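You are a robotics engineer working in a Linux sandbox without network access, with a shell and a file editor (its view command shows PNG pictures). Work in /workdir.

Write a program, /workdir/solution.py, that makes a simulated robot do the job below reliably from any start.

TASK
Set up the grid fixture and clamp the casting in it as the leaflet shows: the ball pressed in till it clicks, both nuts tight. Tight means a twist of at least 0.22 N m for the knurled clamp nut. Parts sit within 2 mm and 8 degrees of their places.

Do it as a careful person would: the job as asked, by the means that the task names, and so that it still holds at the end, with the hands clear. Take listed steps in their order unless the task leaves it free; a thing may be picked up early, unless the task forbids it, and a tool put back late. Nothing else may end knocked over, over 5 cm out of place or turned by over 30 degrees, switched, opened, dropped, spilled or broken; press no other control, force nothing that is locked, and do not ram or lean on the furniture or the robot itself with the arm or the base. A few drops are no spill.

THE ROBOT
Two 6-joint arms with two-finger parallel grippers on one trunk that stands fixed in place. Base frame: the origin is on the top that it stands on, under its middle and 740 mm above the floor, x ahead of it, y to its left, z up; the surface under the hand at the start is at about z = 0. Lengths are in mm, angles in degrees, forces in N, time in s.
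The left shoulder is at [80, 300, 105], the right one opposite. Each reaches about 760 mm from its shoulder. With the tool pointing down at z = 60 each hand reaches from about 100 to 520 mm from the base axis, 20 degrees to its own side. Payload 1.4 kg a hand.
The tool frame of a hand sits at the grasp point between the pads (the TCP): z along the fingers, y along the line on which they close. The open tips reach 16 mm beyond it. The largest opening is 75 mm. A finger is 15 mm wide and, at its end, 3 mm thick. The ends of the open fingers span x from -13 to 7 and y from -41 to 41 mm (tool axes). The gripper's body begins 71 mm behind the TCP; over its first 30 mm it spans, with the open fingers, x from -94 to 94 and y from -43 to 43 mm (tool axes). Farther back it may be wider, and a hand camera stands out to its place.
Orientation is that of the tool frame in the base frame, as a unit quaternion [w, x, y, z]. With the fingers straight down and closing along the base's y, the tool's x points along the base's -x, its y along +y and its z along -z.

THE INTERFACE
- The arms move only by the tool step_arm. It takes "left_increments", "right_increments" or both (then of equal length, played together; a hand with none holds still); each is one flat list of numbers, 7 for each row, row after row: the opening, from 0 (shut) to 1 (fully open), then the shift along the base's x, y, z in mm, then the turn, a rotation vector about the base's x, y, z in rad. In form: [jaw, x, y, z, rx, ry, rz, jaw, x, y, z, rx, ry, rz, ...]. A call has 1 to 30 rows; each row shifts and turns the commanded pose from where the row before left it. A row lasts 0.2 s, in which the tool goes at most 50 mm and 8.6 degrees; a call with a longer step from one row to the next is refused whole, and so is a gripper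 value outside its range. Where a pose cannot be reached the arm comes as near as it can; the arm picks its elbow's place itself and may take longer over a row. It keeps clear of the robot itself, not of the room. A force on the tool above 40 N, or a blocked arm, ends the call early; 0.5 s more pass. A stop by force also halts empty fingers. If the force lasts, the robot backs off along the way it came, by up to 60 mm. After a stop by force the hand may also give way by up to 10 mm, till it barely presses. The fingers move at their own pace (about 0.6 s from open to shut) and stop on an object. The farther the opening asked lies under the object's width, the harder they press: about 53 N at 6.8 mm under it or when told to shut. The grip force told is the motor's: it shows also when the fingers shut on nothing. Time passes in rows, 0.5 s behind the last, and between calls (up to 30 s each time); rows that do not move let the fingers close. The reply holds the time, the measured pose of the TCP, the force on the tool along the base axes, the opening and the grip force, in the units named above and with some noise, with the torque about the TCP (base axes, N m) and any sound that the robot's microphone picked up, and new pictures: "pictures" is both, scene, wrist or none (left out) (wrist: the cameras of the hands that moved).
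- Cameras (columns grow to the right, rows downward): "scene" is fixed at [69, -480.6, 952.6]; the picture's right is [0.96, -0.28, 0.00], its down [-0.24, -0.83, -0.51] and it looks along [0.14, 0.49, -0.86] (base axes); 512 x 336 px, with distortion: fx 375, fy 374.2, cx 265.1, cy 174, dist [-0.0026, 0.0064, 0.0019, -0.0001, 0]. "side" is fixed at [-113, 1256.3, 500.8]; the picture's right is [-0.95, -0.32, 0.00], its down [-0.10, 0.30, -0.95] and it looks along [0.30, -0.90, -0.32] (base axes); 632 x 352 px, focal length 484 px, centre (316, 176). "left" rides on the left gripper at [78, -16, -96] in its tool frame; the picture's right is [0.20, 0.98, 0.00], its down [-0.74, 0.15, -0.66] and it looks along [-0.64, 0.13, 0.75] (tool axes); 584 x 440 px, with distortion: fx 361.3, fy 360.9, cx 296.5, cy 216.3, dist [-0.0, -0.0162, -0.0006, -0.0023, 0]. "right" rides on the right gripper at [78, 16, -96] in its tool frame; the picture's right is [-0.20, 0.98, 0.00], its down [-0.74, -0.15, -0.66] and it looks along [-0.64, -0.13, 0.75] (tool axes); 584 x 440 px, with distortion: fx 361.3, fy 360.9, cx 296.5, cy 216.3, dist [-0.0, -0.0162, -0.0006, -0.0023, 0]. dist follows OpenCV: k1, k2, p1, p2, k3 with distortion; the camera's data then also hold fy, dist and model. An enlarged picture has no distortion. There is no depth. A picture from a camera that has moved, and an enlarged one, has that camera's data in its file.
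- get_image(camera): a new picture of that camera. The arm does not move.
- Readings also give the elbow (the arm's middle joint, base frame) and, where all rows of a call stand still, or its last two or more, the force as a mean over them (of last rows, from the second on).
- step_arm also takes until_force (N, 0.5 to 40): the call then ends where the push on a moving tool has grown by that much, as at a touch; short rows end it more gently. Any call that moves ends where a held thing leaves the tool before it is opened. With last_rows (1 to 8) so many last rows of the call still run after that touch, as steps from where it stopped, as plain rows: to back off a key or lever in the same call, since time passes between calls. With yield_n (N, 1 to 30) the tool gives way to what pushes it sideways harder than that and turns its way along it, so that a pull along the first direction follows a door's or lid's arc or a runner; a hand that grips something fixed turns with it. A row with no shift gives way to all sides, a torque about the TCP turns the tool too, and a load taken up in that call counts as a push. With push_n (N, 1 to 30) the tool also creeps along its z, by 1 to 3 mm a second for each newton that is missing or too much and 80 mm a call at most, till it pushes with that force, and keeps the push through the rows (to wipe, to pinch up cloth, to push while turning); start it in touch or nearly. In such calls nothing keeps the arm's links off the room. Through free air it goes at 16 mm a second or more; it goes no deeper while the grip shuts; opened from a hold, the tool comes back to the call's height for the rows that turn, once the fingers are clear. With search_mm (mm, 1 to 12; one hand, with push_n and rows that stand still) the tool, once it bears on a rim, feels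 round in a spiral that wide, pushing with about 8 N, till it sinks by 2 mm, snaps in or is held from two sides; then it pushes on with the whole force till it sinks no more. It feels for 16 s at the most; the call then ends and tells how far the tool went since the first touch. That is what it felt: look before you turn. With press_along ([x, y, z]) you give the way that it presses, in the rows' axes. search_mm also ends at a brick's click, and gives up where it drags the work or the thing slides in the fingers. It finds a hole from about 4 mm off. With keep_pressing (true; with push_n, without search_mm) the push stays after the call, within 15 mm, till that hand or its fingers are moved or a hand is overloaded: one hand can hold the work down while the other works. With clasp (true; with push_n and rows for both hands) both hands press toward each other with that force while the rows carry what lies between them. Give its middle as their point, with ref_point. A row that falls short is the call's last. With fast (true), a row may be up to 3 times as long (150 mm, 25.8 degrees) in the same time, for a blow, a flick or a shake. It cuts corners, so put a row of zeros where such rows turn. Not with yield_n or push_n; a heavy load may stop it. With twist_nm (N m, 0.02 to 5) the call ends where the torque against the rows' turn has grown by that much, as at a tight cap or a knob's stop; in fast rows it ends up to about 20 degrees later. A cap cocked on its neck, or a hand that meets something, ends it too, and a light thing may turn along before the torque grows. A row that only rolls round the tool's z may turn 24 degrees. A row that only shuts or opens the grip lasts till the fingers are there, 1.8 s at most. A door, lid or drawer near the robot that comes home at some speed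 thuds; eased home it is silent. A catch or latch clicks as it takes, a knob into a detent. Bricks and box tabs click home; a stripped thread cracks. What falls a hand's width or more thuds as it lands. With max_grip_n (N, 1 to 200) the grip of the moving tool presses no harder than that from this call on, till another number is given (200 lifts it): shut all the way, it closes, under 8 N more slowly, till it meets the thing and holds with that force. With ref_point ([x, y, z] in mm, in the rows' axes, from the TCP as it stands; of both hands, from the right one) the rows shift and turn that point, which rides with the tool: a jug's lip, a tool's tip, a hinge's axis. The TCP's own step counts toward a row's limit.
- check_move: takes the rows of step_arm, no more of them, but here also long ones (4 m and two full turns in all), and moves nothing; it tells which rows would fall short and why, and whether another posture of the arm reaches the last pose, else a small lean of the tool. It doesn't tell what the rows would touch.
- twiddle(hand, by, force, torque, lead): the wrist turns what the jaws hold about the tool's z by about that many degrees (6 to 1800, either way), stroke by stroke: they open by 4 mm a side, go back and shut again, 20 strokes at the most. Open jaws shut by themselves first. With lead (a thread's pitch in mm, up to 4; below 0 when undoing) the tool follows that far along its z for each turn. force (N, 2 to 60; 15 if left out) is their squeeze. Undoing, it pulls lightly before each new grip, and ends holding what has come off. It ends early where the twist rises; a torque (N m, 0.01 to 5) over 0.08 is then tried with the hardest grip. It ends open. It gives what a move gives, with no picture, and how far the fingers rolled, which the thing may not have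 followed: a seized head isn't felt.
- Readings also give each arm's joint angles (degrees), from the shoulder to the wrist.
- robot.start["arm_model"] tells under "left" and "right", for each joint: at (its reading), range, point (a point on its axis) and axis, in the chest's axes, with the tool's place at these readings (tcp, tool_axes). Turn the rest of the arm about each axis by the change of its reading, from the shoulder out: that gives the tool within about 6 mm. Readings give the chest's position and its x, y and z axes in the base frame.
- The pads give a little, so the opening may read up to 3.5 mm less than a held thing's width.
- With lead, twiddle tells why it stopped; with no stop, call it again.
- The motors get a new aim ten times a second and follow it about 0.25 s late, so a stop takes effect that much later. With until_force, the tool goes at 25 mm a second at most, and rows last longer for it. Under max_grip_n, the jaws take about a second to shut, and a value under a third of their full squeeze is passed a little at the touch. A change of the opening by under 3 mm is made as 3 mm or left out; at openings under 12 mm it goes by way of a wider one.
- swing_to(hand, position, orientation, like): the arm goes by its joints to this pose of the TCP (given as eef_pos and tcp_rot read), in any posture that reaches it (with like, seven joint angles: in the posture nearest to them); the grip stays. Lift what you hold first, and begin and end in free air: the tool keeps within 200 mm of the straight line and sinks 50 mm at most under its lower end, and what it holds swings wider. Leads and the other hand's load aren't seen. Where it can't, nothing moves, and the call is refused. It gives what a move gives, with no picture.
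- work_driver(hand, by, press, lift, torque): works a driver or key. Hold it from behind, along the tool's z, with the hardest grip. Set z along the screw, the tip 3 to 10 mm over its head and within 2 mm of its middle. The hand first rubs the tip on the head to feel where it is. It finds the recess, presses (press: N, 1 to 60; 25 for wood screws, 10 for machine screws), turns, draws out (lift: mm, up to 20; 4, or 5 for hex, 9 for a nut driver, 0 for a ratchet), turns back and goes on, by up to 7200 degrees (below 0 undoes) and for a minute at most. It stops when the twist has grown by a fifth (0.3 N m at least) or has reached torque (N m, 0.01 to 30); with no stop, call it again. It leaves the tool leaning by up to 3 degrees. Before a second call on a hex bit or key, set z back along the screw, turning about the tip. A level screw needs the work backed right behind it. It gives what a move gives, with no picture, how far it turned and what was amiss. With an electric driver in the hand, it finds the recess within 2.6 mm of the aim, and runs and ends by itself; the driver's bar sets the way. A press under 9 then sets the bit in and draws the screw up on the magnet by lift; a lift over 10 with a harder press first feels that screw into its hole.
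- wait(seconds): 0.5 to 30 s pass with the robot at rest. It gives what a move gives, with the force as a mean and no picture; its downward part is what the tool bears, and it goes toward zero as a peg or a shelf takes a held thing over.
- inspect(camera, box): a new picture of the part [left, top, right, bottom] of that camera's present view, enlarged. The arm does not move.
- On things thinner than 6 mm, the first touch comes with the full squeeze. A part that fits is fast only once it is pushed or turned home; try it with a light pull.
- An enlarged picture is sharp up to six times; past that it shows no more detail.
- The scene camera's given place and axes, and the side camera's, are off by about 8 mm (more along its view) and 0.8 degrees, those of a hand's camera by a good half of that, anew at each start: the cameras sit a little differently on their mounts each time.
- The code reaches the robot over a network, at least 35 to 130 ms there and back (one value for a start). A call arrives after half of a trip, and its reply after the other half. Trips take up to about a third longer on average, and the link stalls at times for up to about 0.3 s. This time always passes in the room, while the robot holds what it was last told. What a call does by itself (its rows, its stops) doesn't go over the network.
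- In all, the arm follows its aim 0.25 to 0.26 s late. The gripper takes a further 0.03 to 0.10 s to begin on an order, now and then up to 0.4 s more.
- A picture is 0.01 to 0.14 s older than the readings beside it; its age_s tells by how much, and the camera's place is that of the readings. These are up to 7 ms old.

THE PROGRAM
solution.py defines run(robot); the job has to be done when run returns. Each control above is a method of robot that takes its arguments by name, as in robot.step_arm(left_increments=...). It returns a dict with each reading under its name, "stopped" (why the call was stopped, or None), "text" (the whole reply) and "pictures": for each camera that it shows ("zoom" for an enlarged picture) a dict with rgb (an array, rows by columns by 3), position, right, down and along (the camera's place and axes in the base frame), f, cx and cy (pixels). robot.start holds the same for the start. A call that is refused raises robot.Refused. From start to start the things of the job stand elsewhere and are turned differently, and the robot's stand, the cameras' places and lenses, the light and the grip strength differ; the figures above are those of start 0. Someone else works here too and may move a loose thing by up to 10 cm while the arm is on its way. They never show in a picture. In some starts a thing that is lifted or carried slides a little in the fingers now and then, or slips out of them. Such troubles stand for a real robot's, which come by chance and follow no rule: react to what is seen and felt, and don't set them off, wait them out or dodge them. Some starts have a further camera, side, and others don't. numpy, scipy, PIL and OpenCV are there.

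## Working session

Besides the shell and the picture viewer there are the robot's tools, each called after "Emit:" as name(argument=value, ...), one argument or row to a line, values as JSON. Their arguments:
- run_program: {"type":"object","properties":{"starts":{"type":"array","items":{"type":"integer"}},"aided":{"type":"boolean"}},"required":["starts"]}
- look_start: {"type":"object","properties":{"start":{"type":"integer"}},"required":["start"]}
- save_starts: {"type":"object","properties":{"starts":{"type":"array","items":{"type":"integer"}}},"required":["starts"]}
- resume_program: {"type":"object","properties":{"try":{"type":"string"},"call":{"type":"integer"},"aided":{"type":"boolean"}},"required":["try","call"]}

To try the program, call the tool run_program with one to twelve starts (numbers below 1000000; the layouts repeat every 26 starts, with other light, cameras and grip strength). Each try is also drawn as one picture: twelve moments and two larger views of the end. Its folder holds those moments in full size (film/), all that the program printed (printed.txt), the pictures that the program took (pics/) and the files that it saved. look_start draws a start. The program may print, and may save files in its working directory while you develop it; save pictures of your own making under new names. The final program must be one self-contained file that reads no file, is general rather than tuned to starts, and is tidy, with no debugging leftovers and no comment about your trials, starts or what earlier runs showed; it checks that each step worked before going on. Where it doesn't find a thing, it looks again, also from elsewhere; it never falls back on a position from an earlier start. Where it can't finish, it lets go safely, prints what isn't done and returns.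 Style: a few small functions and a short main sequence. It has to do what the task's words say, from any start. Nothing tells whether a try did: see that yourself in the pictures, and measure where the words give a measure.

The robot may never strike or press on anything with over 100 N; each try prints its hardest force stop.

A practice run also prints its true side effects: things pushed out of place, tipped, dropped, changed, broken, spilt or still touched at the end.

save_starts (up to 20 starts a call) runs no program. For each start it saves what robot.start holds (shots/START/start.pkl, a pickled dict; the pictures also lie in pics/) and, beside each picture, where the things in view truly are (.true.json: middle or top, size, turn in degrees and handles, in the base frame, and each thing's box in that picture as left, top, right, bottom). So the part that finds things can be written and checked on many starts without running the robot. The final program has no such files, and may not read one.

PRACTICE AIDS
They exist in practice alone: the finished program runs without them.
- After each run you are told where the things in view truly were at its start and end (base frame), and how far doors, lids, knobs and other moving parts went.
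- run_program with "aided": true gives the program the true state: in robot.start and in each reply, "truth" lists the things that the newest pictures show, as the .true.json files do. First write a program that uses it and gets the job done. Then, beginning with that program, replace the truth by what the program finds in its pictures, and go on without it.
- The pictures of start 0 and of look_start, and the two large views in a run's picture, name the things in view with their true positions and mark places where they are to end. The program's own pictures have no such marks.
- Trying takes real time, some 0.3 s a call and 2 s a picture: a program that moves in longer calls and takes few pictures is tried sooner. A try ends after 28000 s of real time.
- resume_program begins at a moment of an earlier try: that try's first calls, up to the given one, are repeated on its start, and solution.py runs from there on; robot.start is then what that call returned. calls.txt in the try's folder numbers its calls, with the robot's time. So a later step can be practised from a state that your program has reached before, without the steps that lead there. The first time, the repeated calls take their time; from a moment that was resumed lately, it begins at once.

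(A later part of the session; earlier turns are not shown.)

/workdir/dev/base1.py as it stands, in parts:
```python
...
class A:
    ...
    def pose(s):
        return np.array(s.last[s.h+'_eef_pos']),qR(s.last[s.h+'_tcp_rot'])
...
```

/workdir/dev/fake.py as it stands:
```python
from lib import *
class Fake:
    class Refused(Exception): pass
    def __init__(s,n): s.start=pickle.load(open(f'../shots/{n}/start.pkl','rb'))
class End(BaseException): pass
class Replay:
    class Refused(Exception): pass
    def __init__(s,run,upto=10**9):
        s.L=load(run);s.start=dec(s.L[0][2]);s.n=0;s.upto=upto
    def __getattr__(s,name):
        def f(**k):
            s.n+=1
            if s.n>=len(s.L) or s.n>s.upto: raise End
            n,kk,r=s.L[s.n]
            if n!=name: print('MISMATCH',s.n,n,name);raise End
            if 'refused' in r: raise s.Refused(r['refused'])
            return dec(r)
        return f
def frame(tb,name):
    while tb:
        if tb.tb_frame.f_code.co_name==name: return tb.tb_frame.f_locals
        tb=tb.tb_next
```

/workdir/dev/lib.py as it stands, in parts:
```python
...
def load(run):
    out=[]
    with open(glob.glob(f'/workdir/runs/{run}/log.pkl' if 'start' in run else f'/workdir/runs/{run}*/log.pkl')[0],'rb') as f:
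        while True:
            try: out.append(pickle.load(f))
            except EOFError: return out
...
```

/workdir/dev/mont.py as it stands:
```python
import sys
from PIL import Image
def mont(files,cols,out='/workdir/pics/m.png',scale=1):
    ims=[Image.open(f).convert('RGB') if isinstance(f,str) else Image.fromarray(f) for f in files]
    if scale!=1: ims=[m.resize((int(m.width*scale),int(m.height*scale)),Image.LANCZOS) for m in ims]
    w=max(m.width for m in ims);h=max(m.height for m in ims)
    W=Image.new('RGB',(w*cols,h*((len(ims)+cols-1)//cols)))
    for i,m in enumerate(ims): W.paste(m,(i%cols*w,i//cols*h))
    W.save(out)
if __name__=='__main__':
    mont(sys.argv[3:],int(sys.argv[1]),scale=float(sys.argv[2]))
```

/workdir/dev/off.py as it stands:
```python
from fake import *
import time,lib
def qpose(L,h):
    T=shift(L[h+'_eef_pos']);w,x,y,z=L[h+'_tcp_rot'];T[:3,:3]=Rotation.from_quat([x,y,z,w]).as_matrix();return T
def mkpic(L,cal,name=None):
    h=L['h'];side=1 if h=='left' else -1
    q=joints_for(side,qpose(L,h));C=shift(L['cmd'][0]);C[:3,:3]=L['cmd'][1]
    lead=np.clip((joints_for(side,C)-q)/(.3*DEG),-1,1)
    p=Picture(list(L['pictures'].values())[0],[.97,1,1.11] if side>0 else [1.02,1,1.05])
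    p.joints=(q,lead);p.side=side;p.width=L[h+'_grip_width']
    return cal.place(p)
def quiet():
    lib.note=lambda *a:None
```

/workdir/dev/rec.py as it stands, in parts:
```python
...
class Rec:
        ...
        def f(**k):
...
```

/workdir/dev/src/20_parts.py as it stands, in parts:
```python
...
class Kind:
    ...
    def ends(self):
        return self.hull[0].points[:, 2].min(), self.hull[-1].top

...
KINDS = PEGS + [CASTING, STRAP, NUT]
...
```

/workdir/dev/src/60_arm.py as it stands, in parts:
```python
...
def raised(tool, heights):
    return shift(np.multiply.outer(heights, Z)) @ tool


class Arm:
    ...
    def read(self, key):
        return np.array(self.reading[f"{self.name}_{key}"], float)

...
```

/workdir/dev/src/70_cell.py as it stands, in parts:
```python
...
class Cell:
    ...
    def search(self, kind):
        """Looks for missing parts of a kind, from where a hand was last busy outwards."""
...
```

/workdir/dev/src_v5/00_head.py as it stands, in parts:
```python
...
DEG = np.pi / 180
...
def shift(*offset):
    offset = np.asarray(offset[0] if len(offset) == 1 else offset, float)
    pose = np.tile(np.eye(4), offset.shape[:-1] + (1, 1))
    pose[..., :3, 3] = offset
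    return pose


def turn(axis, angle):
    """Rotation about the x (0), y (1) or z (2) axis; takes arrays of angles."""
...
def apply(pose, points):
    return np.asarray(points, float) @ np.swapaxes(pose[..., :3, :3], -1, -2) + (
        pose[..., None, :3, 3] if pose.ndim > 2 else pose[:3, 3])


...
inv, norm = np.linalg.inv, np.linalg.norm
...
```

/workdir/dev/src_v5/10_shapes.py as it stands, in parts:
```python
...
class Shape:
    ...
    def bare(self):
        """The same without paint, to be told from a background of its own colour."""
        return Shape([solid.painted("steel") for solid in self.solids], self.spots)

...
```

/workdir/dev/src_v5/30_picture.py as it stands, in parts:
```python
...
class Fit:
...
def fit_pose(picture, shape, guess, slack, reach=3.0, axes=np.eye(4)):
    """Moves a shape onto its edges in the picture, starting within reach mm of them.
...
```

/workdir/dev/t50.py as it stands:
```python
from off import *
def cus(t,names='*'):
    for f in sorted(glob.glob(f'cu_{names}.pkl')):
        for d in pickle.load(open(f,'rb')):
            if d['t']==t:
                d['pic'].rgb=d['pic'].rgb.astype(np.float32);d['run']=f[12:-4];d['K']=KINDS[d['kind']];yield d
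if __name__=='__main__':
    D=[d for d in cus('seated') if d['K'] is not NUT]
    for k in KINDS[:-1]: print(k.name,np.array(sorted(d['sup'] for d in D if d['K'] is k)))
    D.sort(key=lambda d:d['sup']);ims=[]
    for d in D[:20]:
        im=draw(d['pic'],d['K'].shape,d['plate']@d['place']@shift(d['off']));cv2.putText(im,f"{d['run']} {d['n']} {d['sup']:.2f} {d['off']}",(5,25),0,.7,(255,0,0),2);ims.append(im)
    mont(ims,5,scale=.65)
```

```bash
cd /workdir/runs && for d in 030_* 031_*; do echo $d $(grep -A12 "leg casting" $d/notes.txt | grep -E "leg casting|over|held" | sed -E 's/.*(tilt [0-9]+) to.*/\1/; s/^\[[0-9 ]+\] +//' | tr '\n' ' ' | cut -c1-170); done; cd ../dev; cat > t59.py <<'E'
from lib import *
import re
for d in sorted(glob.glob('../runs/03[01]_*')):
    T=open(d+'/notes.txt').read()
    m=re.search(r'\[(\d+) \d+\] leg casting [\d.]+ (\w+).*?tilt (\d+).*?\[(\d+) \d+\]   at grip.*?\[(\d+) \d+\]   held',T,re.S)
    if not m: continue
    L=load(d[8:]);h=m[2];n=int(m[4]);k=int(m[5])
    P=lambda i:np.array(L[i][2][h+'_eef_pos'])
    print(d[8:],h,m[3],'lift',P(n+2)-P(n),'lineup z',round(P(k-1)[2]-P(n)[2]-36,1),'of 33')
E
python3 t59.py
```

```text
030_start1 tilt 5 held 0.54 345 [ 2.12 0.51 -1.67 -0.61 0.31 -0.13] over [-0.12 0.87 0.07 0.3 -0.15 0.01]
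030_start11 tilt 5 held 0.55 344 [ 1.86 0.9 -1.33 -1.25 0.17 -0.19] over [ 0.68 0.99 0.4 0.25 -0.09 0.05]
030_start12 tilt 10 held 0.4 263 [ 1.8 -0.15 -2.3 -0.28 1.27 -0.28] over [-1.57 -0.13 -0.26 -0.09 0.23 -0.02]
030_start13 tilt 15 held 0.38 328 [ 0.68 0.66 -1.66 -1.16 -1.53 -0.19] over [ 0.75 -0.28 -0.02 -0.09 0.04 0.14]
030_start14 tilt 15 held 0.42 270 [ 0.19 -0.4 -0.9 -0.04 1.82 -0.29] over [ 0.38 -0.08 0.11 0. -0.17 -0.13]
030_start15 tilt 15 held 0.42 306 [ 0.97 0.45 -2.09 -0.17 0.31 -0.05] over [ 1.31 0.42 -1.15 -0.07 -0.33 -0.16]
030_start3 tilt 15 held 0.44 283 [ 0.51 0.03 3.87 0.02 -1.54 -0.25] over [-0.33 -1.74 -1.22 -0.21 0.26 -0.14]
030_start5 tilt 15 held 0.42 273 [ 1.4 0.3 -1.66 -0.18 1.45 -0.31] over [ 0.8 -0.01 1.53 0.12 -0.01 0.21]
030_start6 tilt 5 held 0.54 339 [ 0.7 0.61 -0.97 -0.85 1.01 0.74] over [ 0.76 0.02 0.69 0.2 -0.19 -0.06]
030_start7 tilt 15
031_start16 tilt 35 held 0.32 234 [ 2.33 -0.09 -0.59 0.1 1.16 0.77] over [-9.1 -4.43 -8.57 -1.2 2.79 0.17]
031_start17
031_start18 tilt 15 held 0.42 278 [ 2.3 -0.36 -2.27 -0.18 1.58 -0. ] over [-1.04 -0.77 -0.63 0.01 0.47 -0.07]
031_start19 tilt 10 held 0.58 372 [ 0.85 -0.55 -1.25 0.73 0.66 -0.13] over [-0.12 0.42 0.27 -0.14 -0.02 0.26]
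031_start26 tilt 15 held 0.67 435 [-0.09 0.1 -0.54 -0.53 -0.34 -0.42] over [ 1.16 -0.78 1.45 0.08 -0.16 -0.15]
031_start28 tilt 10 held 0.61 386 [ 1.39 -0.29 5.8 -0.07 2.2 0.21]
031_start30 tilt 15 held 0.44 283 [ 1. 0.08 -1.93 -0.24 1.23 -0.12] over [-0.3 0.19 -0.35 -0.05 0.17 -0.19]
031_start34 tilt 30 held 0.4 265 [ 2.28 0.2 -2.01 -0.84 0.62 -0.13] over [ 0.1 -0.5 0.75 0.01 -0.02 -0.09]
031_start35 tilt 15 held 0.6 496 [ 0.92 -0.31 0.51 0.3 5.14 -0.48] over [ 0.99 0.38 0.67 0.03 -0.1 -0.01]
031_start36 tilt 15 held 0.45 274 [ 0.65 0.34 -0.84 0.4 1.54 0.07] over [ 0.41 0.73 2.02 0.34 -0.07 -0.13]
031_start38 tilt 5 held 0.53 333 [ 0.42 0.43 -1.48 -0.8 0.38 -0. ] over [ 0.2 0.38 -0.22 0.01 -0.03 0.25]
031_start40 tilt 15 held 0.4 257 [ 0.92 0.11 -2.55 -0.19 1.73 -0.43] over [-1.49 -1.29 -0.26 -0.01 0.01 -0.01]
030_start1 right 5 lift [-1.5  0.7 25. ] lineup z 21.5 of 33
030_start11 right 5 lift [-5.6  2.  22.8] lineup z 20.0 of 33
030_start12 right 10 lift [-3.   1.9 25.7] lineup z 22.6 of 33
030_start13 left 15 lift [-3.   7.2 30.7] lineup z 21.4 of 33
030_start14 right 15 lift [-5.  0. 28.] lineup z 18.1 of 33
030_start15 right 15 lift [-5.8  0.8 26. ] lineup z 16.9 of 33
030_start3 right 15 lift [-6.9  2.9 25.1] lineup z 20.6 of 33
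030_start5 right 15 lift [-8.3  0.6 21.5] lineup z 18.2 of 33
030_start6 right 5 lift [-5.1  2.4 34.1] lineup z 21.1 of 33
030_start7 right 15 lift [-8.8  0.9 21.1] lineup z 19.9 of 33
031_start16 right 35 lift [-13.9   0.9  16.9] lineup z 12.0 of 33
031_start18 right 15 lift [-5.1  1.3 26.8] lineup z 22.4 of 33
031_start19 right 10 lift [-4.6  0.8 24.4] lineup z 20.7 of 33
031_start26 right 15 lift [-6.6 -0.2 22.6] lineup z 16.9 of 33
031_start28 right 10 lift [ 1.6  4.  33.1] lineup z 18.1 of 33
031_start30 right 15 lift [-4.3  2.9 24.7] lineup z 21.7 of 33
031_start34 right 30 lift [-5.8  2.4 28.3] lineup z 17.7 of 33
031_start35 right 15 lift [ 5.3 -1.5 22.8] lineup z 23.3 of 33
031_start36 right 15 lift [-8.9 -1.6 22.7] lineup z 20.5 of 33
031_start38 right 5 lift [-3.1  0.5 23.9] lineup z 21.6 of 33
031_start40 right 15 lift [-5.7  0.6 27.6] lineup z 20.5 of 33
```

```bash
cd /workdir/dev && cp -r src src_v6 && export OMP_NUM_THREADS=1 OPENBLAS_NUM_THREADS=1; (SRC=src_v6 python3 coll.py 031_start36 031_start40 031_start28 & SRC=src_v5 python3 coll.py 030_start11 030_start12 030_start3; wait)
```

```text
The fixture is set up and the casting is clamped.
030_start11 857 858 79
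The fixture is set up and the casting is clamped.
031_start36 986 987 87
The fixture is set up and the casting is clamped.
031_start40 898 899 80
The fixture is set up and the casting is clamped.
030_start12 916 917 81
The fixture is set up and the casting is clamped.
031_start28 842 843 75
The fixture is set up and the casting is clamped.
030_start3 903 904 78
```

```bash
cd /workdir/dev && cat > t60.py <<'E'
from t50 import *
def held(d,shape):
    picture=d['pic'];H=d['before']
    best, pads = Fit(picture.tool @ H, 0.2), picture.tool @ shift(11 * Z)
    for drop, swing in itertools.product((0, 5, 10), DEG * np.array([0, -12, 12])):
        guess = raised(pads @ turn(1, swing) @ shift(-11 * Z) @ H, -drop)
        fit = fit_pose(picture, shape, guess, [2, 1, 2, DEG, 4 * DEG, DEG], 3, picture.tool)
        if fit.support - 0.08 * bool(drop or swing) > best.support: best = fit
    return best
if __name__=='__main__':
  D=list(cus('held',sys.argv[1]))
  for k in KINDS:
    print(k.name)
    for d in D:
        if d['K'] is not k: continue
        a,b=held(d,k.shape),held(d,k.shape.bare())
        tip=lambda f:apply(f.pose,[0,0,k.ends[0]])
        e=tip(b)-tip(a)
        print(f"  {d['run']:3}{d['n']:4} {a.support:.2f} {b.support:.2f}",e.round(1),'ang %.1f'%(np.arccos(min(1,a.pose[:3,2]@b.pose[:3,2]))/DEG),'<<<' if norm(e[:2])>1 else '',flush=True)
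E
export OMP_NUM_THREADS=1 OPENBLAS_NUM_THREADS=1; (python3 t60.py '031*' > o1.txt & python3 t60.py '030*' > o2.txt; wait); paste o1.txt o2.txt | expand -t 60
```

```text
rest pad                                                    rest pad
  28  160 0.82 0.86 [-0.  -0.   0.1] ang 0.0                  11  160 0.82 0.91 [-0.  -0.   0.1] ang 0.0 
  28  186 0.86 0.90 [ 0.  -0.2 -0.2] ang 0.1                  11  184 0.85 0.89 [-0. -0.  0.] ang 0.0 
  28  210 0.81 0.78 [ 0.1 -0.1 -0. ] ang 0.1                  11  211 0.67 0.70 [ 0.1 -0.2 -0.9] ang 1.0 
  36  171 0.79 0.91 [-0.1  0.1  0.2] ang 0.1                  11  232 0.85 0.81 [ 0.  0. -0.] ang 0.1 
  36  197 0.81 0.86 [ 0.1 -0.2 -0.2] ang 0.1                  11  252 0.62 0.65 [2.4 1.7 0.2] ang 2.7 <<<
  36  220 0.83 0.84 [-0.  0.  0.] ang 0.0                     11  263 0.65 0.70 [ 0.1  0.1 -0. ] ang 0.1 
  40  206 0.71 0.85 [-0.2 -0.   0.3] ang 0.1                  12  160 0.75 0.85 [-0.  -0.   0.1] ang 0.1 
  40  236 0.84 0.86 [ 0.2 -0.1 -0.3] ang 0.2                  12  200 0.77 0.77 [0. 0. 0.] ang 0.0 
  40  260 0.83 0.84 [-0.   0.2  0. ] ang 0.0                  12  226 0.87 0.84 [-0.   0.2  0. ] ang 0.1 
  40  284 0.67 0.59 [-0.3 -0.1 -0.4] ang 2.2                  12  243 0.68 0.90 [-0.1  3.2 -2.2] ang 6.6 <<<
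locating pin                                                  3   172 0.85 0.93 [-0.1  0.1  0.2] ang 0.1 
  28  236 0.72 0.78 [ 0.3  0.1 -0.3] ang 0.4                  3   196 0.84 0.91 [-0.1  0.2  0.2] ang 0.1 
  28  260 0.68 0.76 [ 0.2 -0.1 -0.2] ang 0.4                  3   248 0.86 0.86 [-0.3  0.2  0. ] ang 0.1 
  36  246 0.83 0.83 [-0. -0.  0.] ang 0.0                     3   271 0.69 0.78 [ 0.  -0.1  0.1] ang 0.4 
  36  270 0.72 0.77 [ 0.2 -0.1 -0.4] ang 0.4                  3   293 0.67 0.76 [ 0.6 -0.2  0. ] ang 0.3 
  40  311 0.80 0.81 [-0.1 -0.   0.2] ang 0.1                locating pin
  40  336 0.73 0.80 [-0.1 -0.   0.1] ang 0.1                  11  288 0.74 0.77 [ 0.1  0.  -0.2] ang 0.1 
heel post                                                     11  313 0.66 0.63 [ 0.1 -0.1 -0.1] ang 0.2 
  28  284 0.74 0.74 [-0.  -0.1  0.2] ang 0.1                  12  281 0.72 0.81 [ 0.2  0.2 -0.2] ang 0.4 
  28  309 0.62 0.72 [0.1 0.  0. ] ang 0.1                     12  312 0.62 0.83 [ 0.1 -0.  -0.1] ang 0.2 
  36  295 0.71 0.74 [-0.1 -0.3  0.6] ang 0.4                  12  354 0.64 0.80 [0.1 0.1 0. ] ang 0.1 
  36  324 0.59 0.71 [-1.6  5.8 -2.4] ang 10.8 <<<             3   322 0.81 0.81 [-0.2 -0.1  0.5] ang 0.3 
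  36  335 0.58 0.69 [ 0.1 -0.6 -2.7] ang 0.1                  3   346 0.83 0.81 [-0.2 -0.1  0.4] ang 0.2 
  36  346 0.53 0.77 [-1.8  6.3  0.5] ang 10.8 <<<           heel post
  36  357 0.61 0.81 [-1.6  6.5  0.5] ang 11.1 <<<             11  338 0.64 0.69 [-0.  -0.1  0.1] ang 0.2 
  36  375 0.80 0.71 [ 0.3 -0.7 -2.8] ang 0.3                  11  363 0.83 0.87 [ 0.1  0.2 -0.1] ang 0.1 
  36  438 0.74 0.71 [-0.2 -0.3  0.4] ang 0.3                  12  378 0.86 0.85 [-0.1 -0.1  0.4] ang 0.3 
  36  456 0.78 0.75 [0.1 0.  0. ] ang 0.1                     12  406 0.71 0.65 [0.  0.1 0.1] ang 0.2 
  40  359 0.70 0.73 [-0.  -0.   0.1] ang 0.1                  12  428 0.64 0.73 [-0.   0.1  0.1] ang 0.0 
  40  381 0.91 0.85 [-0.3  0.3  0.7] ang 0.5                  3   370 0.70 0.75 [-0.   0.1  0.2] ang 0.1 
tooling ball                                                  3   394 0.86 0.84 [-0.1 -0.5  0.9] ang 0.5 
  28  334 0.57 0.83 [ 0.1 -0.2  0.1] ang 0.1                tooling ball
  28  354 0.63 0.73 [-0.2 -0.3  0. ] ang 0.1                  11  390 0.58 0.80 [-0.2 -0.8 -0.5] ang 1.2 
  36  484 0.59 0.82 [ 0.3 -1.3  0. ] ang 1.9 <<<              11  411 0.88 0.90 [ 0.   0.  -0.1] ang 0.0 
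  40  412 0.64 0.70 [-0.  0.  0.] ang 0.0                     12  473 0.73 0.75 [0.4 0.5 0.6] ang 0.5 
  40  435 0.85 0.81 [-0.2 -0.   0.1] ang 0.3                  12  499 0.83 0.87 [-0.1  0.1  0. ] ang 0.1 
casting                                                       12  510 0.84 0.85 [-0.1  0.1  0. ] ang 0.1 
  28  397 0.61 0.82 [ 0.1 -0.2 -0.3] ang 0.2                  3   418 0.71 0.76 [-0.2  0.3  0. ] ang 0.2 
  36  526 0.45 0.51 [-1.  -0.3  0.6] ang 0.5 <<<            casting
  40  475 0.40 0.50 [-0.1 -0.2  0.1] ang 0.0                  11  453 0.55 0.70 [ 0.5  0.7 -0.9] ang 0.5 
  40  490 0.43 0.59 [-0.1 -0.1  0.1] ang 0.2                  12  555 0.40 0.53 [ 0.4 -0.1 -0.3] ang 0.1 
strap clamp                                                   3   463 0.44 0.62 [ 2.2 -0.2 -1.6] ang 0.7 <<<
  28  423 0.60 0.57 [-0. -0.  0.] ang 0.1                   strap clamp
  28  447 0.80 0.91 [-0.  -0.2  0.2] ang 0.1                  11  477 0.55 0.48 [-0.  -0.1  0.1] ang 0.3 
  36  550 0.71 0.68 [-0.  -0.1  0.2] ang 0.2                  11  498 0.71 0.79 [ 0.  -0.1  0.2] ang 0.3 
  36  575 0.82 0.87 [0.1 0.1 0.1] ang 0.1                     12  579 0.58 0.52 [-0.1 -0.1  0.1] ang 0.2 
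  36  591 0.66 0.80 [-0.  -0.1  0.1] ang 0.4                  12  602 0.77 0.77 [-0.1 -0.3  0.5] ang 0.2 
  40  514 0.66 0.88 [0.  0.3 0.2] ang 0.7                     3   487 0.66 0.62 [-0.2 -0.3  0.4] ang 0.5 
  40  538 0.79 0.91 [ 0.1 -0.1 -0.1] ang 0.5                  3   514 0.87 0.76 [-0.3  0.3  0.7] ang 0.7 
clamp nut                                                     3   535 0.65 0.76 [-0.1  0.4  0.4] ang 0.5 
  28  470 0.91 0.89 [-0.2  0.   0.2] ang 0.1                clamp nut
  28  682 0.87 0.93 [-0. -0.  0.] ang 0.0                     11  522 0.86 0.85 [-0.2 -0.   0.3] ang 0.1 
  36  616 0.91 0.95 [-0.1 -0.1  0.2] ang 0.0                  11  680 0.91 0.90 [-0.1  0.   0.1] ang 0.2 
  36  773 0.86 0.93 [-0. -0.  0.] ang 0.0                     12  626 0.85 0.82 [-0.2  0.   0.3] ang 0.1 
  36  809 0.86 0.91 [-0.  0.  0.] ang 0.1                     12  777 0.89 0.85 [-0.1 -0.   0.1] ang 0.1 
  40  563 0.81 0.90 [ 0.1  0.  -0.1] ang 0.1                  3   559 0.87 0.92 [-0.2 -0.1  0.2] ang 0.0 
  40  724 0.85 0.94 [ 0.1  0.  -0.1] ang 0.0                  3   722 0.83 0.93 [-0. -0.  0.] ang 0.0 
```

```bash
cd /workdir/dev; wc -l src/*; cat src/00_head* src/10_shapes* src/20_parts*
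```

```text
   82 src/00_head.py
  133 src/10_shapes.py
  134 src/20_parts.py
  151 src/30_picture.py
  148 src/40_kin.py
   56 src/50_plate.py
   74 src/55_spot.py
  189 src/60_arm.py
  228 src/70_cell.py
  124 src/80_plan.py
  196 src/85_carry.py
  143 src/90_job.py
 1658 total
"""Sets up the grid fixture and clamps the casting in it, in the leaflet's order.

The plate's hole grid calibrates both arms. Every part is measured in the hand
camera before it is gripped, again in the fingers, and once more in its place.
Poses are 4 x 4 matrices, lengths mm and angles radians; the table is z = 0.
"""
import itertools
from contextlib import suppress
from copy import copy
from dataclasses import dataclass, field, replace

import cv2
import numpy as np
from scipy.spatial.transform import Rotation

DEG = np.pi / 180
X, Y, Z = np.eye(3)
CHANCE = np.random.default_rng(0)


class Trouble(Exception):
    """A step did not work."""


# ---------------------------------------------------------------- geometry

def shift(*offset):
    offset = np.asarray(offset[0] if len(offset) == 1 else offset, float)
    pose = np.tile(np.eye(4), offset.shape[:-1] + (1, 1))
    pose[..., :3, 3] = offset
    return pose


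def turn(axis, angle):
    """Rotation about the x (0), y (1) or z (2) axis; takes arrays of angles."""
    pose = np.tile(np.eye(4), np.shape(angle) + (1, 1))
    i, j = (axis + 1) % 3, (axis + 2) % 3
    pose[..., i, i] = pose[..., j, j] = np.cos(angle)
    pose[..., j, i] = np.sin(angle)
    pose[..., i, j] = -np.sin(angle)
    return pose


def motion(twist):
    """Pose from a shift and a rotation vector."""
    pose = shift(twist[:3])
    pose[:3, :3] = Rotation.from_rotvec(twist[3:]).as_matrix()
    return pose


def difference(pose, origin):
    """The shift and rotation vector, in the outer frame, that lead from origin to pose."""
    rotation = Rotation.from_matrix(pose[:3, :3] @ origin[:3, :3].T)
    return np.r_[pose[:3, 3] - origin[:3, 3], rotation.as_rotvec()]


def nudged(pose, twist):
    """The inverse of difference."""
    return shift(pose[:3, 3]) @ motion(twist) @ shift(-pose[:3, 3]) @ pose


def apply(pose, points):
    return np.asarray(points, float) @ np.swapaxes(pose[..., :3, :3], -1, -2) + (
        pose[..., None, :3, 3] if pose.ndim > 2 else pose[:3, 3])


def unit(vector):
    return vector / (np.linalg.norm(vector, axis=-1, keepdims=True) + 1e-12)


def heading(vector):
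    return np.arctan2(vector[1], vector[0])


def wrapped(angle):
    return (angle + np.pi) % (2 * np.pi) - np.pi


inv, norm = np.linalg.inv, np.linalg.norm
DOWN = turn(1, np.pi)


# ---------------------------------------------------------------- shapes

FAR = 40.0


class Solid:
    """A convex body between two polygons, with the paint that the camera sees."""

    def __init__(self, low, high, paint):
        self.rings, self.paint = np.array([low, high], float), paint
        self.points = self.rings.reshape(-1, 3)
        self.centre, self.top = self.points.mean(0), self.points[:, 2].max()
        self.radius = norm(self.points - self.centre, axis=1).max()
        low, high = self.rings
        sides = np.cross(np.roll(low + high, -1, 0) - low - high, high - low)
        caps = [np.cross(ring[1] - ring[0], ring[2] - ring[1]) for ring in self.rings]
        anchors = np.vstack([low, low[:1], high[:1]])
        normals = unit(np.vstack([sides, *caps]))
        self.normals = normals * np.sign(((anchors - self.centre) * normals).sum(1))[:, None]
        self.offsets = (anchors * self.normals).sum(1)

    def edges(self, eye):
        """The ends of the edges that face the eye, and whether each is on the outline."""
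        lit = self.normals @ eye > self.offsets
        sides, (low, high) = lit[:-2], self.rings
        starts = np.vstack([low, high, low])
        ends = np.vstack([np.roll(low, -1, 0), np.roll(high, -1, 0), high])
        outline = np.r_[sides != lit[-2], sides != lit[-1], sides != np.roll(sides, 1)]
        crease = np.r_[sides & lit[-2], sides & lit[-1], np.zeros(len(low), bool)]
        keep = outline | crease
        return starts[keep], ends[keep], outline[keep]

    def hides(self, points, eye, grow=0.0):
        rate = (eye - points) @ self.normals.T + 1e-12
        limit = (self.offsets + grow - points @ self.normals.T) / rate
        enter = np.where(rate < 0, limit, 0).max(1)
        return np.maximum(enter, 0) < np.where(rate > 0, limit, 1).min(1)

    def moved(self, pose):
        return Solid(*apply(pose, self.rings), self.paint)

    def painted(self, paint):
        twin = copy(self)
        twin.paint = paint
        return twin

    def distance(self, points):
        """At least how far the hull of the points lies outside; they run along the last axis but one."""
        return ((points @ self.normals.T).min(-2) - self.offsets).max(-1)


class Sphere(Solid):
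    """A steel ball on the z axis."""

    def __init__(self, radius, z):
        super().__init__(circle(0.8 * radius, z - 0.6 * radius), circle(0.8 * radius, z + 0.6 * radius), "steel")

    def edges(self, eye):
        axes = np.linalg.svd([eye - self.centre])[2]
        ring = self.centre + circle(self.radius, 0) @ axes[::-1]
        return ring, np.roll(ring, -1, 0), np.ones(len(ring), bool)


def gaps_between(solids, poses, obstacles):
    """For each pose of the solids, the least gap to an obstacle, up to FAR."""
    gaps, backs = np.full(len(poses), FAR), inv(poses)
    for solid in solids:
        centres, points = apply(poses, [solid.centre]), apply(poses, solid.points)
        for other in obstacles:
            near = other.distance(centres) - solid.radius < gaps
            if near.any():
                gap = np.maximum(other.distance(points[near]), solid.distance(apply(backs[near], other.points)))
                gaps[near] = np.minimum(gaps[near], gap)
    return gaps


def circle(radius, z, at=(0, 0), count=36):
    angles = np.arange(count) * 2 * np.pi / count
    return np.c_[at[0] + radius * np.cos(angles), at[1] + radius * np.sin(angles), [z] * count]


def rod(radius, low, high, paint="unseen", at=(0, 0), top_radius=None):
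    count = 12 if paint == "unseen" else 36
    return Solid(circle(radius, low, at, count), circle(top_radius or radius, high, at, count), paint)


def prism(outline, low, high, paint="unseen"):
    return Solid(*[np.c_[outline, [z] * len(outline)] for z in (low, high)], paint)


def box(half_x, half_y, low, high, at=(0, 0)):
    return prism(np.array([(1, 1), (-1, 1), (-1, -1), (1, -1)]) * (half_x, half_y) + at, low, high)


def spot(radius, z, paint, at=(0, 0), count=24):
    """A round mark, such as a hole, on a face that looks up."""
    return circle(radius, z, at, count), paint


@dataclass
class Shape:
    solids: list
    spots: list = field(default_factory=list)

    def bare(self):
        """The same without paint, to be told from a background of its own colour."""
        return Shape([solid.painted("steel") for solid in self.solids], self.spots)

    def edge_points(self, eye, screens, spacing):
        """Points on the visible edges, their tangents, a point inside for each, and the paint."""
        groups = []
        for solid in self.solids:
            starts, ends, outline = solid.edges(eye)
            crease = "unseen" if solid.paint in ("unseen", "finger") else "steel"
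            groups.append((starts, ends, solid.centre, np.where(outline, solid.paint, crease)))
        for ring, paint in self.spots:
            if eye[2] > ring[0, 2]:
                groups.append((ring, np.roll(ring, -1, 0), ring.mean(0), np.full(len(ring), paint)))
        starts, ends, paints = (np.concatenate([group[i] for group in groups]) for i in (0, 1, 3))
        insides = np.vstack([np.tile(group[2], (len(group[0]), 1)) for group in groups])
        counts = np.ceil(norm(ends - starts, axis=1) / spacing).astype(int)
        index = np.repeat(np.arange(len(counts)), counts)
        share = (np.arange(len(index)) - (np.cumsum(counts) - counts)[index] + 0.5) / counts[index]
        points = starts[index] + share[:, None] * (ends - starts)[index]
        seen = paints[index] != "unseen"
        for solid in self.solids:
            seen[seen] = ~solid.hides(points[seen], eye, -0.1)
        for solid in screens:
            seen[seen] = ~solid.hides(points[seen], eye, 0.7)
        index = index[seen]
        return points[seen], unit(ends - starts)[index], insides[index], paints[index]


# ---------------------------------------------------------------- the things

PITCH, TOP, SHANK = 30.0, 22.0, 14.0
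RINGS = {"yellow": [(-2, 0), (0, -1), (2, 0)], "blue": [(-1, 1), (1, 1)],
         "red": [(-4, 0), (4, 0)], "green": [(3, -2)]}
STUDS, STUD_TOP = [(-3, 0), (3, 0)], 42.0
HOLES = np.array([(i, j) for i in range(-4, 5) for j in range(-2, 3) if (i, j) not in STUDS])
PLATE = Shape([box(140, 80, -TOP, 0), box(162, 11, -TOP, -13)]
              + [rod(4.2, 0, STUD_TOP, at=PITCH * np.array(at)) for at in STUDS],
              [spot(5.1, 0, "dark", at, 16) for at in PITCH * HOLES])
TABLE, BLOCK = box(2000, 2000, -200, 0), box(95, 46, 0, 18)
WALL, CLUTTER = box(2000, 200, -TOP, 900, (0, 610)), box(2000, 2000, 0, 85)
STANDS = [rod(62, 0, 70), rod(45, 0, 600, at=(-15, 0))] + [
    solid for at in ((60, 300), (60, -300))
    for solid in (box(37, 101, 0, 8, at), rod(42, 0, 60, at=at), rod(55, 60, 160, at=at))]
UPPER_ARM, FOREARM = box(38, 40, -264, 30), box(60, 40, -30, 275, (-30, 0))
WRIST = box(65, 32, -215, -135, (-32, 0))


def tent(half_width):
    """A standing card such as the leaflet; its foot lies along x and it leans towards y."""
    return Solid(box(half_width, 100, 0, 1, (0, 100)).rings[0],
                 box(half_width, 35, 270, 271, (0, 165)).rings[0], "unseen")


@dataclass(eq=False)
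class Kind:
    """A sort of part. Its frame's z is up and its origin lies on the face that it is seated on."""
    name: str
    paint: str
    shape: Shape
    hull: list
    rests: list        # the poses in which it can lie on the bench
    places: list       # its poses on the plate
    width: float       # across its axis
    grip: tuple        # the point between the fingertips
    entry: float       # how far above its place it first meets something
    round: bool = True

    @property
    def ends(self):
        return self.hull[0].points[:, 2].min(), self.hull[-1].top

    def span(self, grip):
        """The part's width between the fingers; grip is the tool in the part's frame."""
        return self.width if abs(grip[2, 1]) < 0.5 else np.ptp(self.ends)

    def opening(self, grip):
        """The least opening that is safe round the part."""
        return self.span(grip) + (18 if self is STRAP else 8)


def peg(name, paint, radius, height, head):
    """A part with a steel shank for a ringed hole, a painted body and a steel head."""
    top = max(solid.top for solid in head) + 3 * (paint == "green")
    solids = [rod(4, -SHANK, 1 - SHANK, "steel", top_radius=5), rod(5, 1 - SHANK, 0, "steel"),
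              rod(radius, 0, height, paint), *head]
    rests = [shift(0, 0, SHANK), shift(0, 0, radius) @ turn(1, np.pi / 2)]
    if paint == "yellow":
        rests.append(shift(0, 0, top) @ DOWN)
    return Kind(name, paint, Shape(solids), [rod(5, -SHANK, 0), rod(radius, 0, top)], rests,
                [shift(PITCH * i, PITCH * j, 0) for i, j in RINGS[paint]], 2 * radius, (0, 0, 7), SHANK)


def mirrored(half):
    return half + [(x, -y) for x, y in half[::-1]]


FLANGE = [(y, x) for x, y in mirrored([(-41, 18), (-13, 71), (13, 71), (41, 38)])]
BAR = mirrored([(-41, 12), (22, 12), (34, 6)])
PAD = peg("rest pad", "yellow", 11, 11.2, [rod(8.3, 11.2, 13.7, "steel")])
PIN = peg("locating pin", "blue", 9, 13, [rod(4, 13, 24.5, "steel"), rod(4, 24.5, 27, "steel", top_radius=1.5)])
POST = peg("heel post", "red", 9, 21, [rod(4, 21, 27, "steel"), rod(4, 27, 29, "steel", top_radius=2.7)])
BALL = peg("tooling ball", "green", 9, 12.2, [rod(3.6, 12.2, 19, "steel"), Sphere(8, 26)])
CASTING = Kind("casting", "dark",
               Shape([prism(FLANGE, 0, 8, "dark"), rod(22, 8, 26, "dark")],
                     [spot(15, 26, "dark"), spot(21.8, 26, "bright", count=36)]
                     + [spot(radius, 8, paint, (x, 30)) for x in (-30, 30)
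                        for radius, paint in ((4.4, "dark"), (8.2, "bright"))]),
               [prism(FLANGE, 0, 8), rod(22, 8, 26)], [np.eye(4)], [shift(0, 0, 14)], 44, (0, 0, 16), 13, False)
STRAP = Kind("strap clamp", "dark",
             Shape([prism(BAR, 0, 12, "dark")], [spot(4.6, 12, "dark", (x, 0)) for x in (-30, 0)]),
             [prism(BAR, 0, 12)], [np.eye(4)], [shift(-90, 0, 21), shift(90, 0, 21) @ turn(2, np.pi)],
             24, (-10, 0, 7), STUD_TOP - 21, False)
NUT = Kind("clamp nut", "brass",
           Shape([rod(9.9, 0, 8.5, "brass"), rod(15.8, 8.5, 19.3, "brass")], [spot(4.3, 20, "dark")]),
           [rod(16, 0, 20)], [np.eye(4), shift(0, 0, 16) @ turn(1, np.pi / 2), shift(0, 0, 20) @ DOWN],
           [shift(-90, 0, 40), shift(90, 0, 40)], 32, (0, 0, 14), STUD_TOP - 40)
PEGS = [PAD, PIN, POST, BALL]
KINDS = PEGS + [CASTING, STRAP, NUT]


@dataclass(eq=False)
class Part:
    kind: Kind
    pose: np.ndarray
    support: float = 0.0
    place: np.ndarray = None  # on the plate, once the part is seated
    done: bool = False        # seen in its place, and pressed in or tightened if need be

    @property
    def seated(self):
        return self.place is not None

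    @property
    def body(self):
        return apply(self.pose, self.kind.grip)

    @property
    def hull(self):
        return [solid.moved(self.pose) for solid in self.kind.hull]


def fingers(width):
    """The two fingers in the tool frame."""
    solids = []
    for side in (1, -1):
        rings = [[(x, side * (width / 2 + y), z) for x, y in
                  ((front, inner), (front, outer), (back, outer), (back, inner))]
                 for z, back, front, inner, outer in
                 ((16, -6, 6.5, 0, 3), (-9, -28, 7, 0.7, 7.5), (-40, -55, 7.5, 1.7, 18),
                  (-49, -75, 7.5, 2, 21), (-53, -95, 7.5, 2, 22))]
        solids += [Solid(low, high, "unseen" if low[0][2] < 0 else "finger")
                   for low, high in zip(rings, rings[1:])]
    return solids


def hand(side, width):
    """The fingers, the gripper's body, its motor and the camera on its stalk."""
    return fingers(width) + [box(51, max(42, width / 2 + 22), -86, -53, (-44, 0)),
                             rod(30, -200, -86, at=(-44, 0)), box(55, 10, -127, -100, (30, -10 * side)),
                             rod(16, -121, -91, at=(87, -18 * side))]
```

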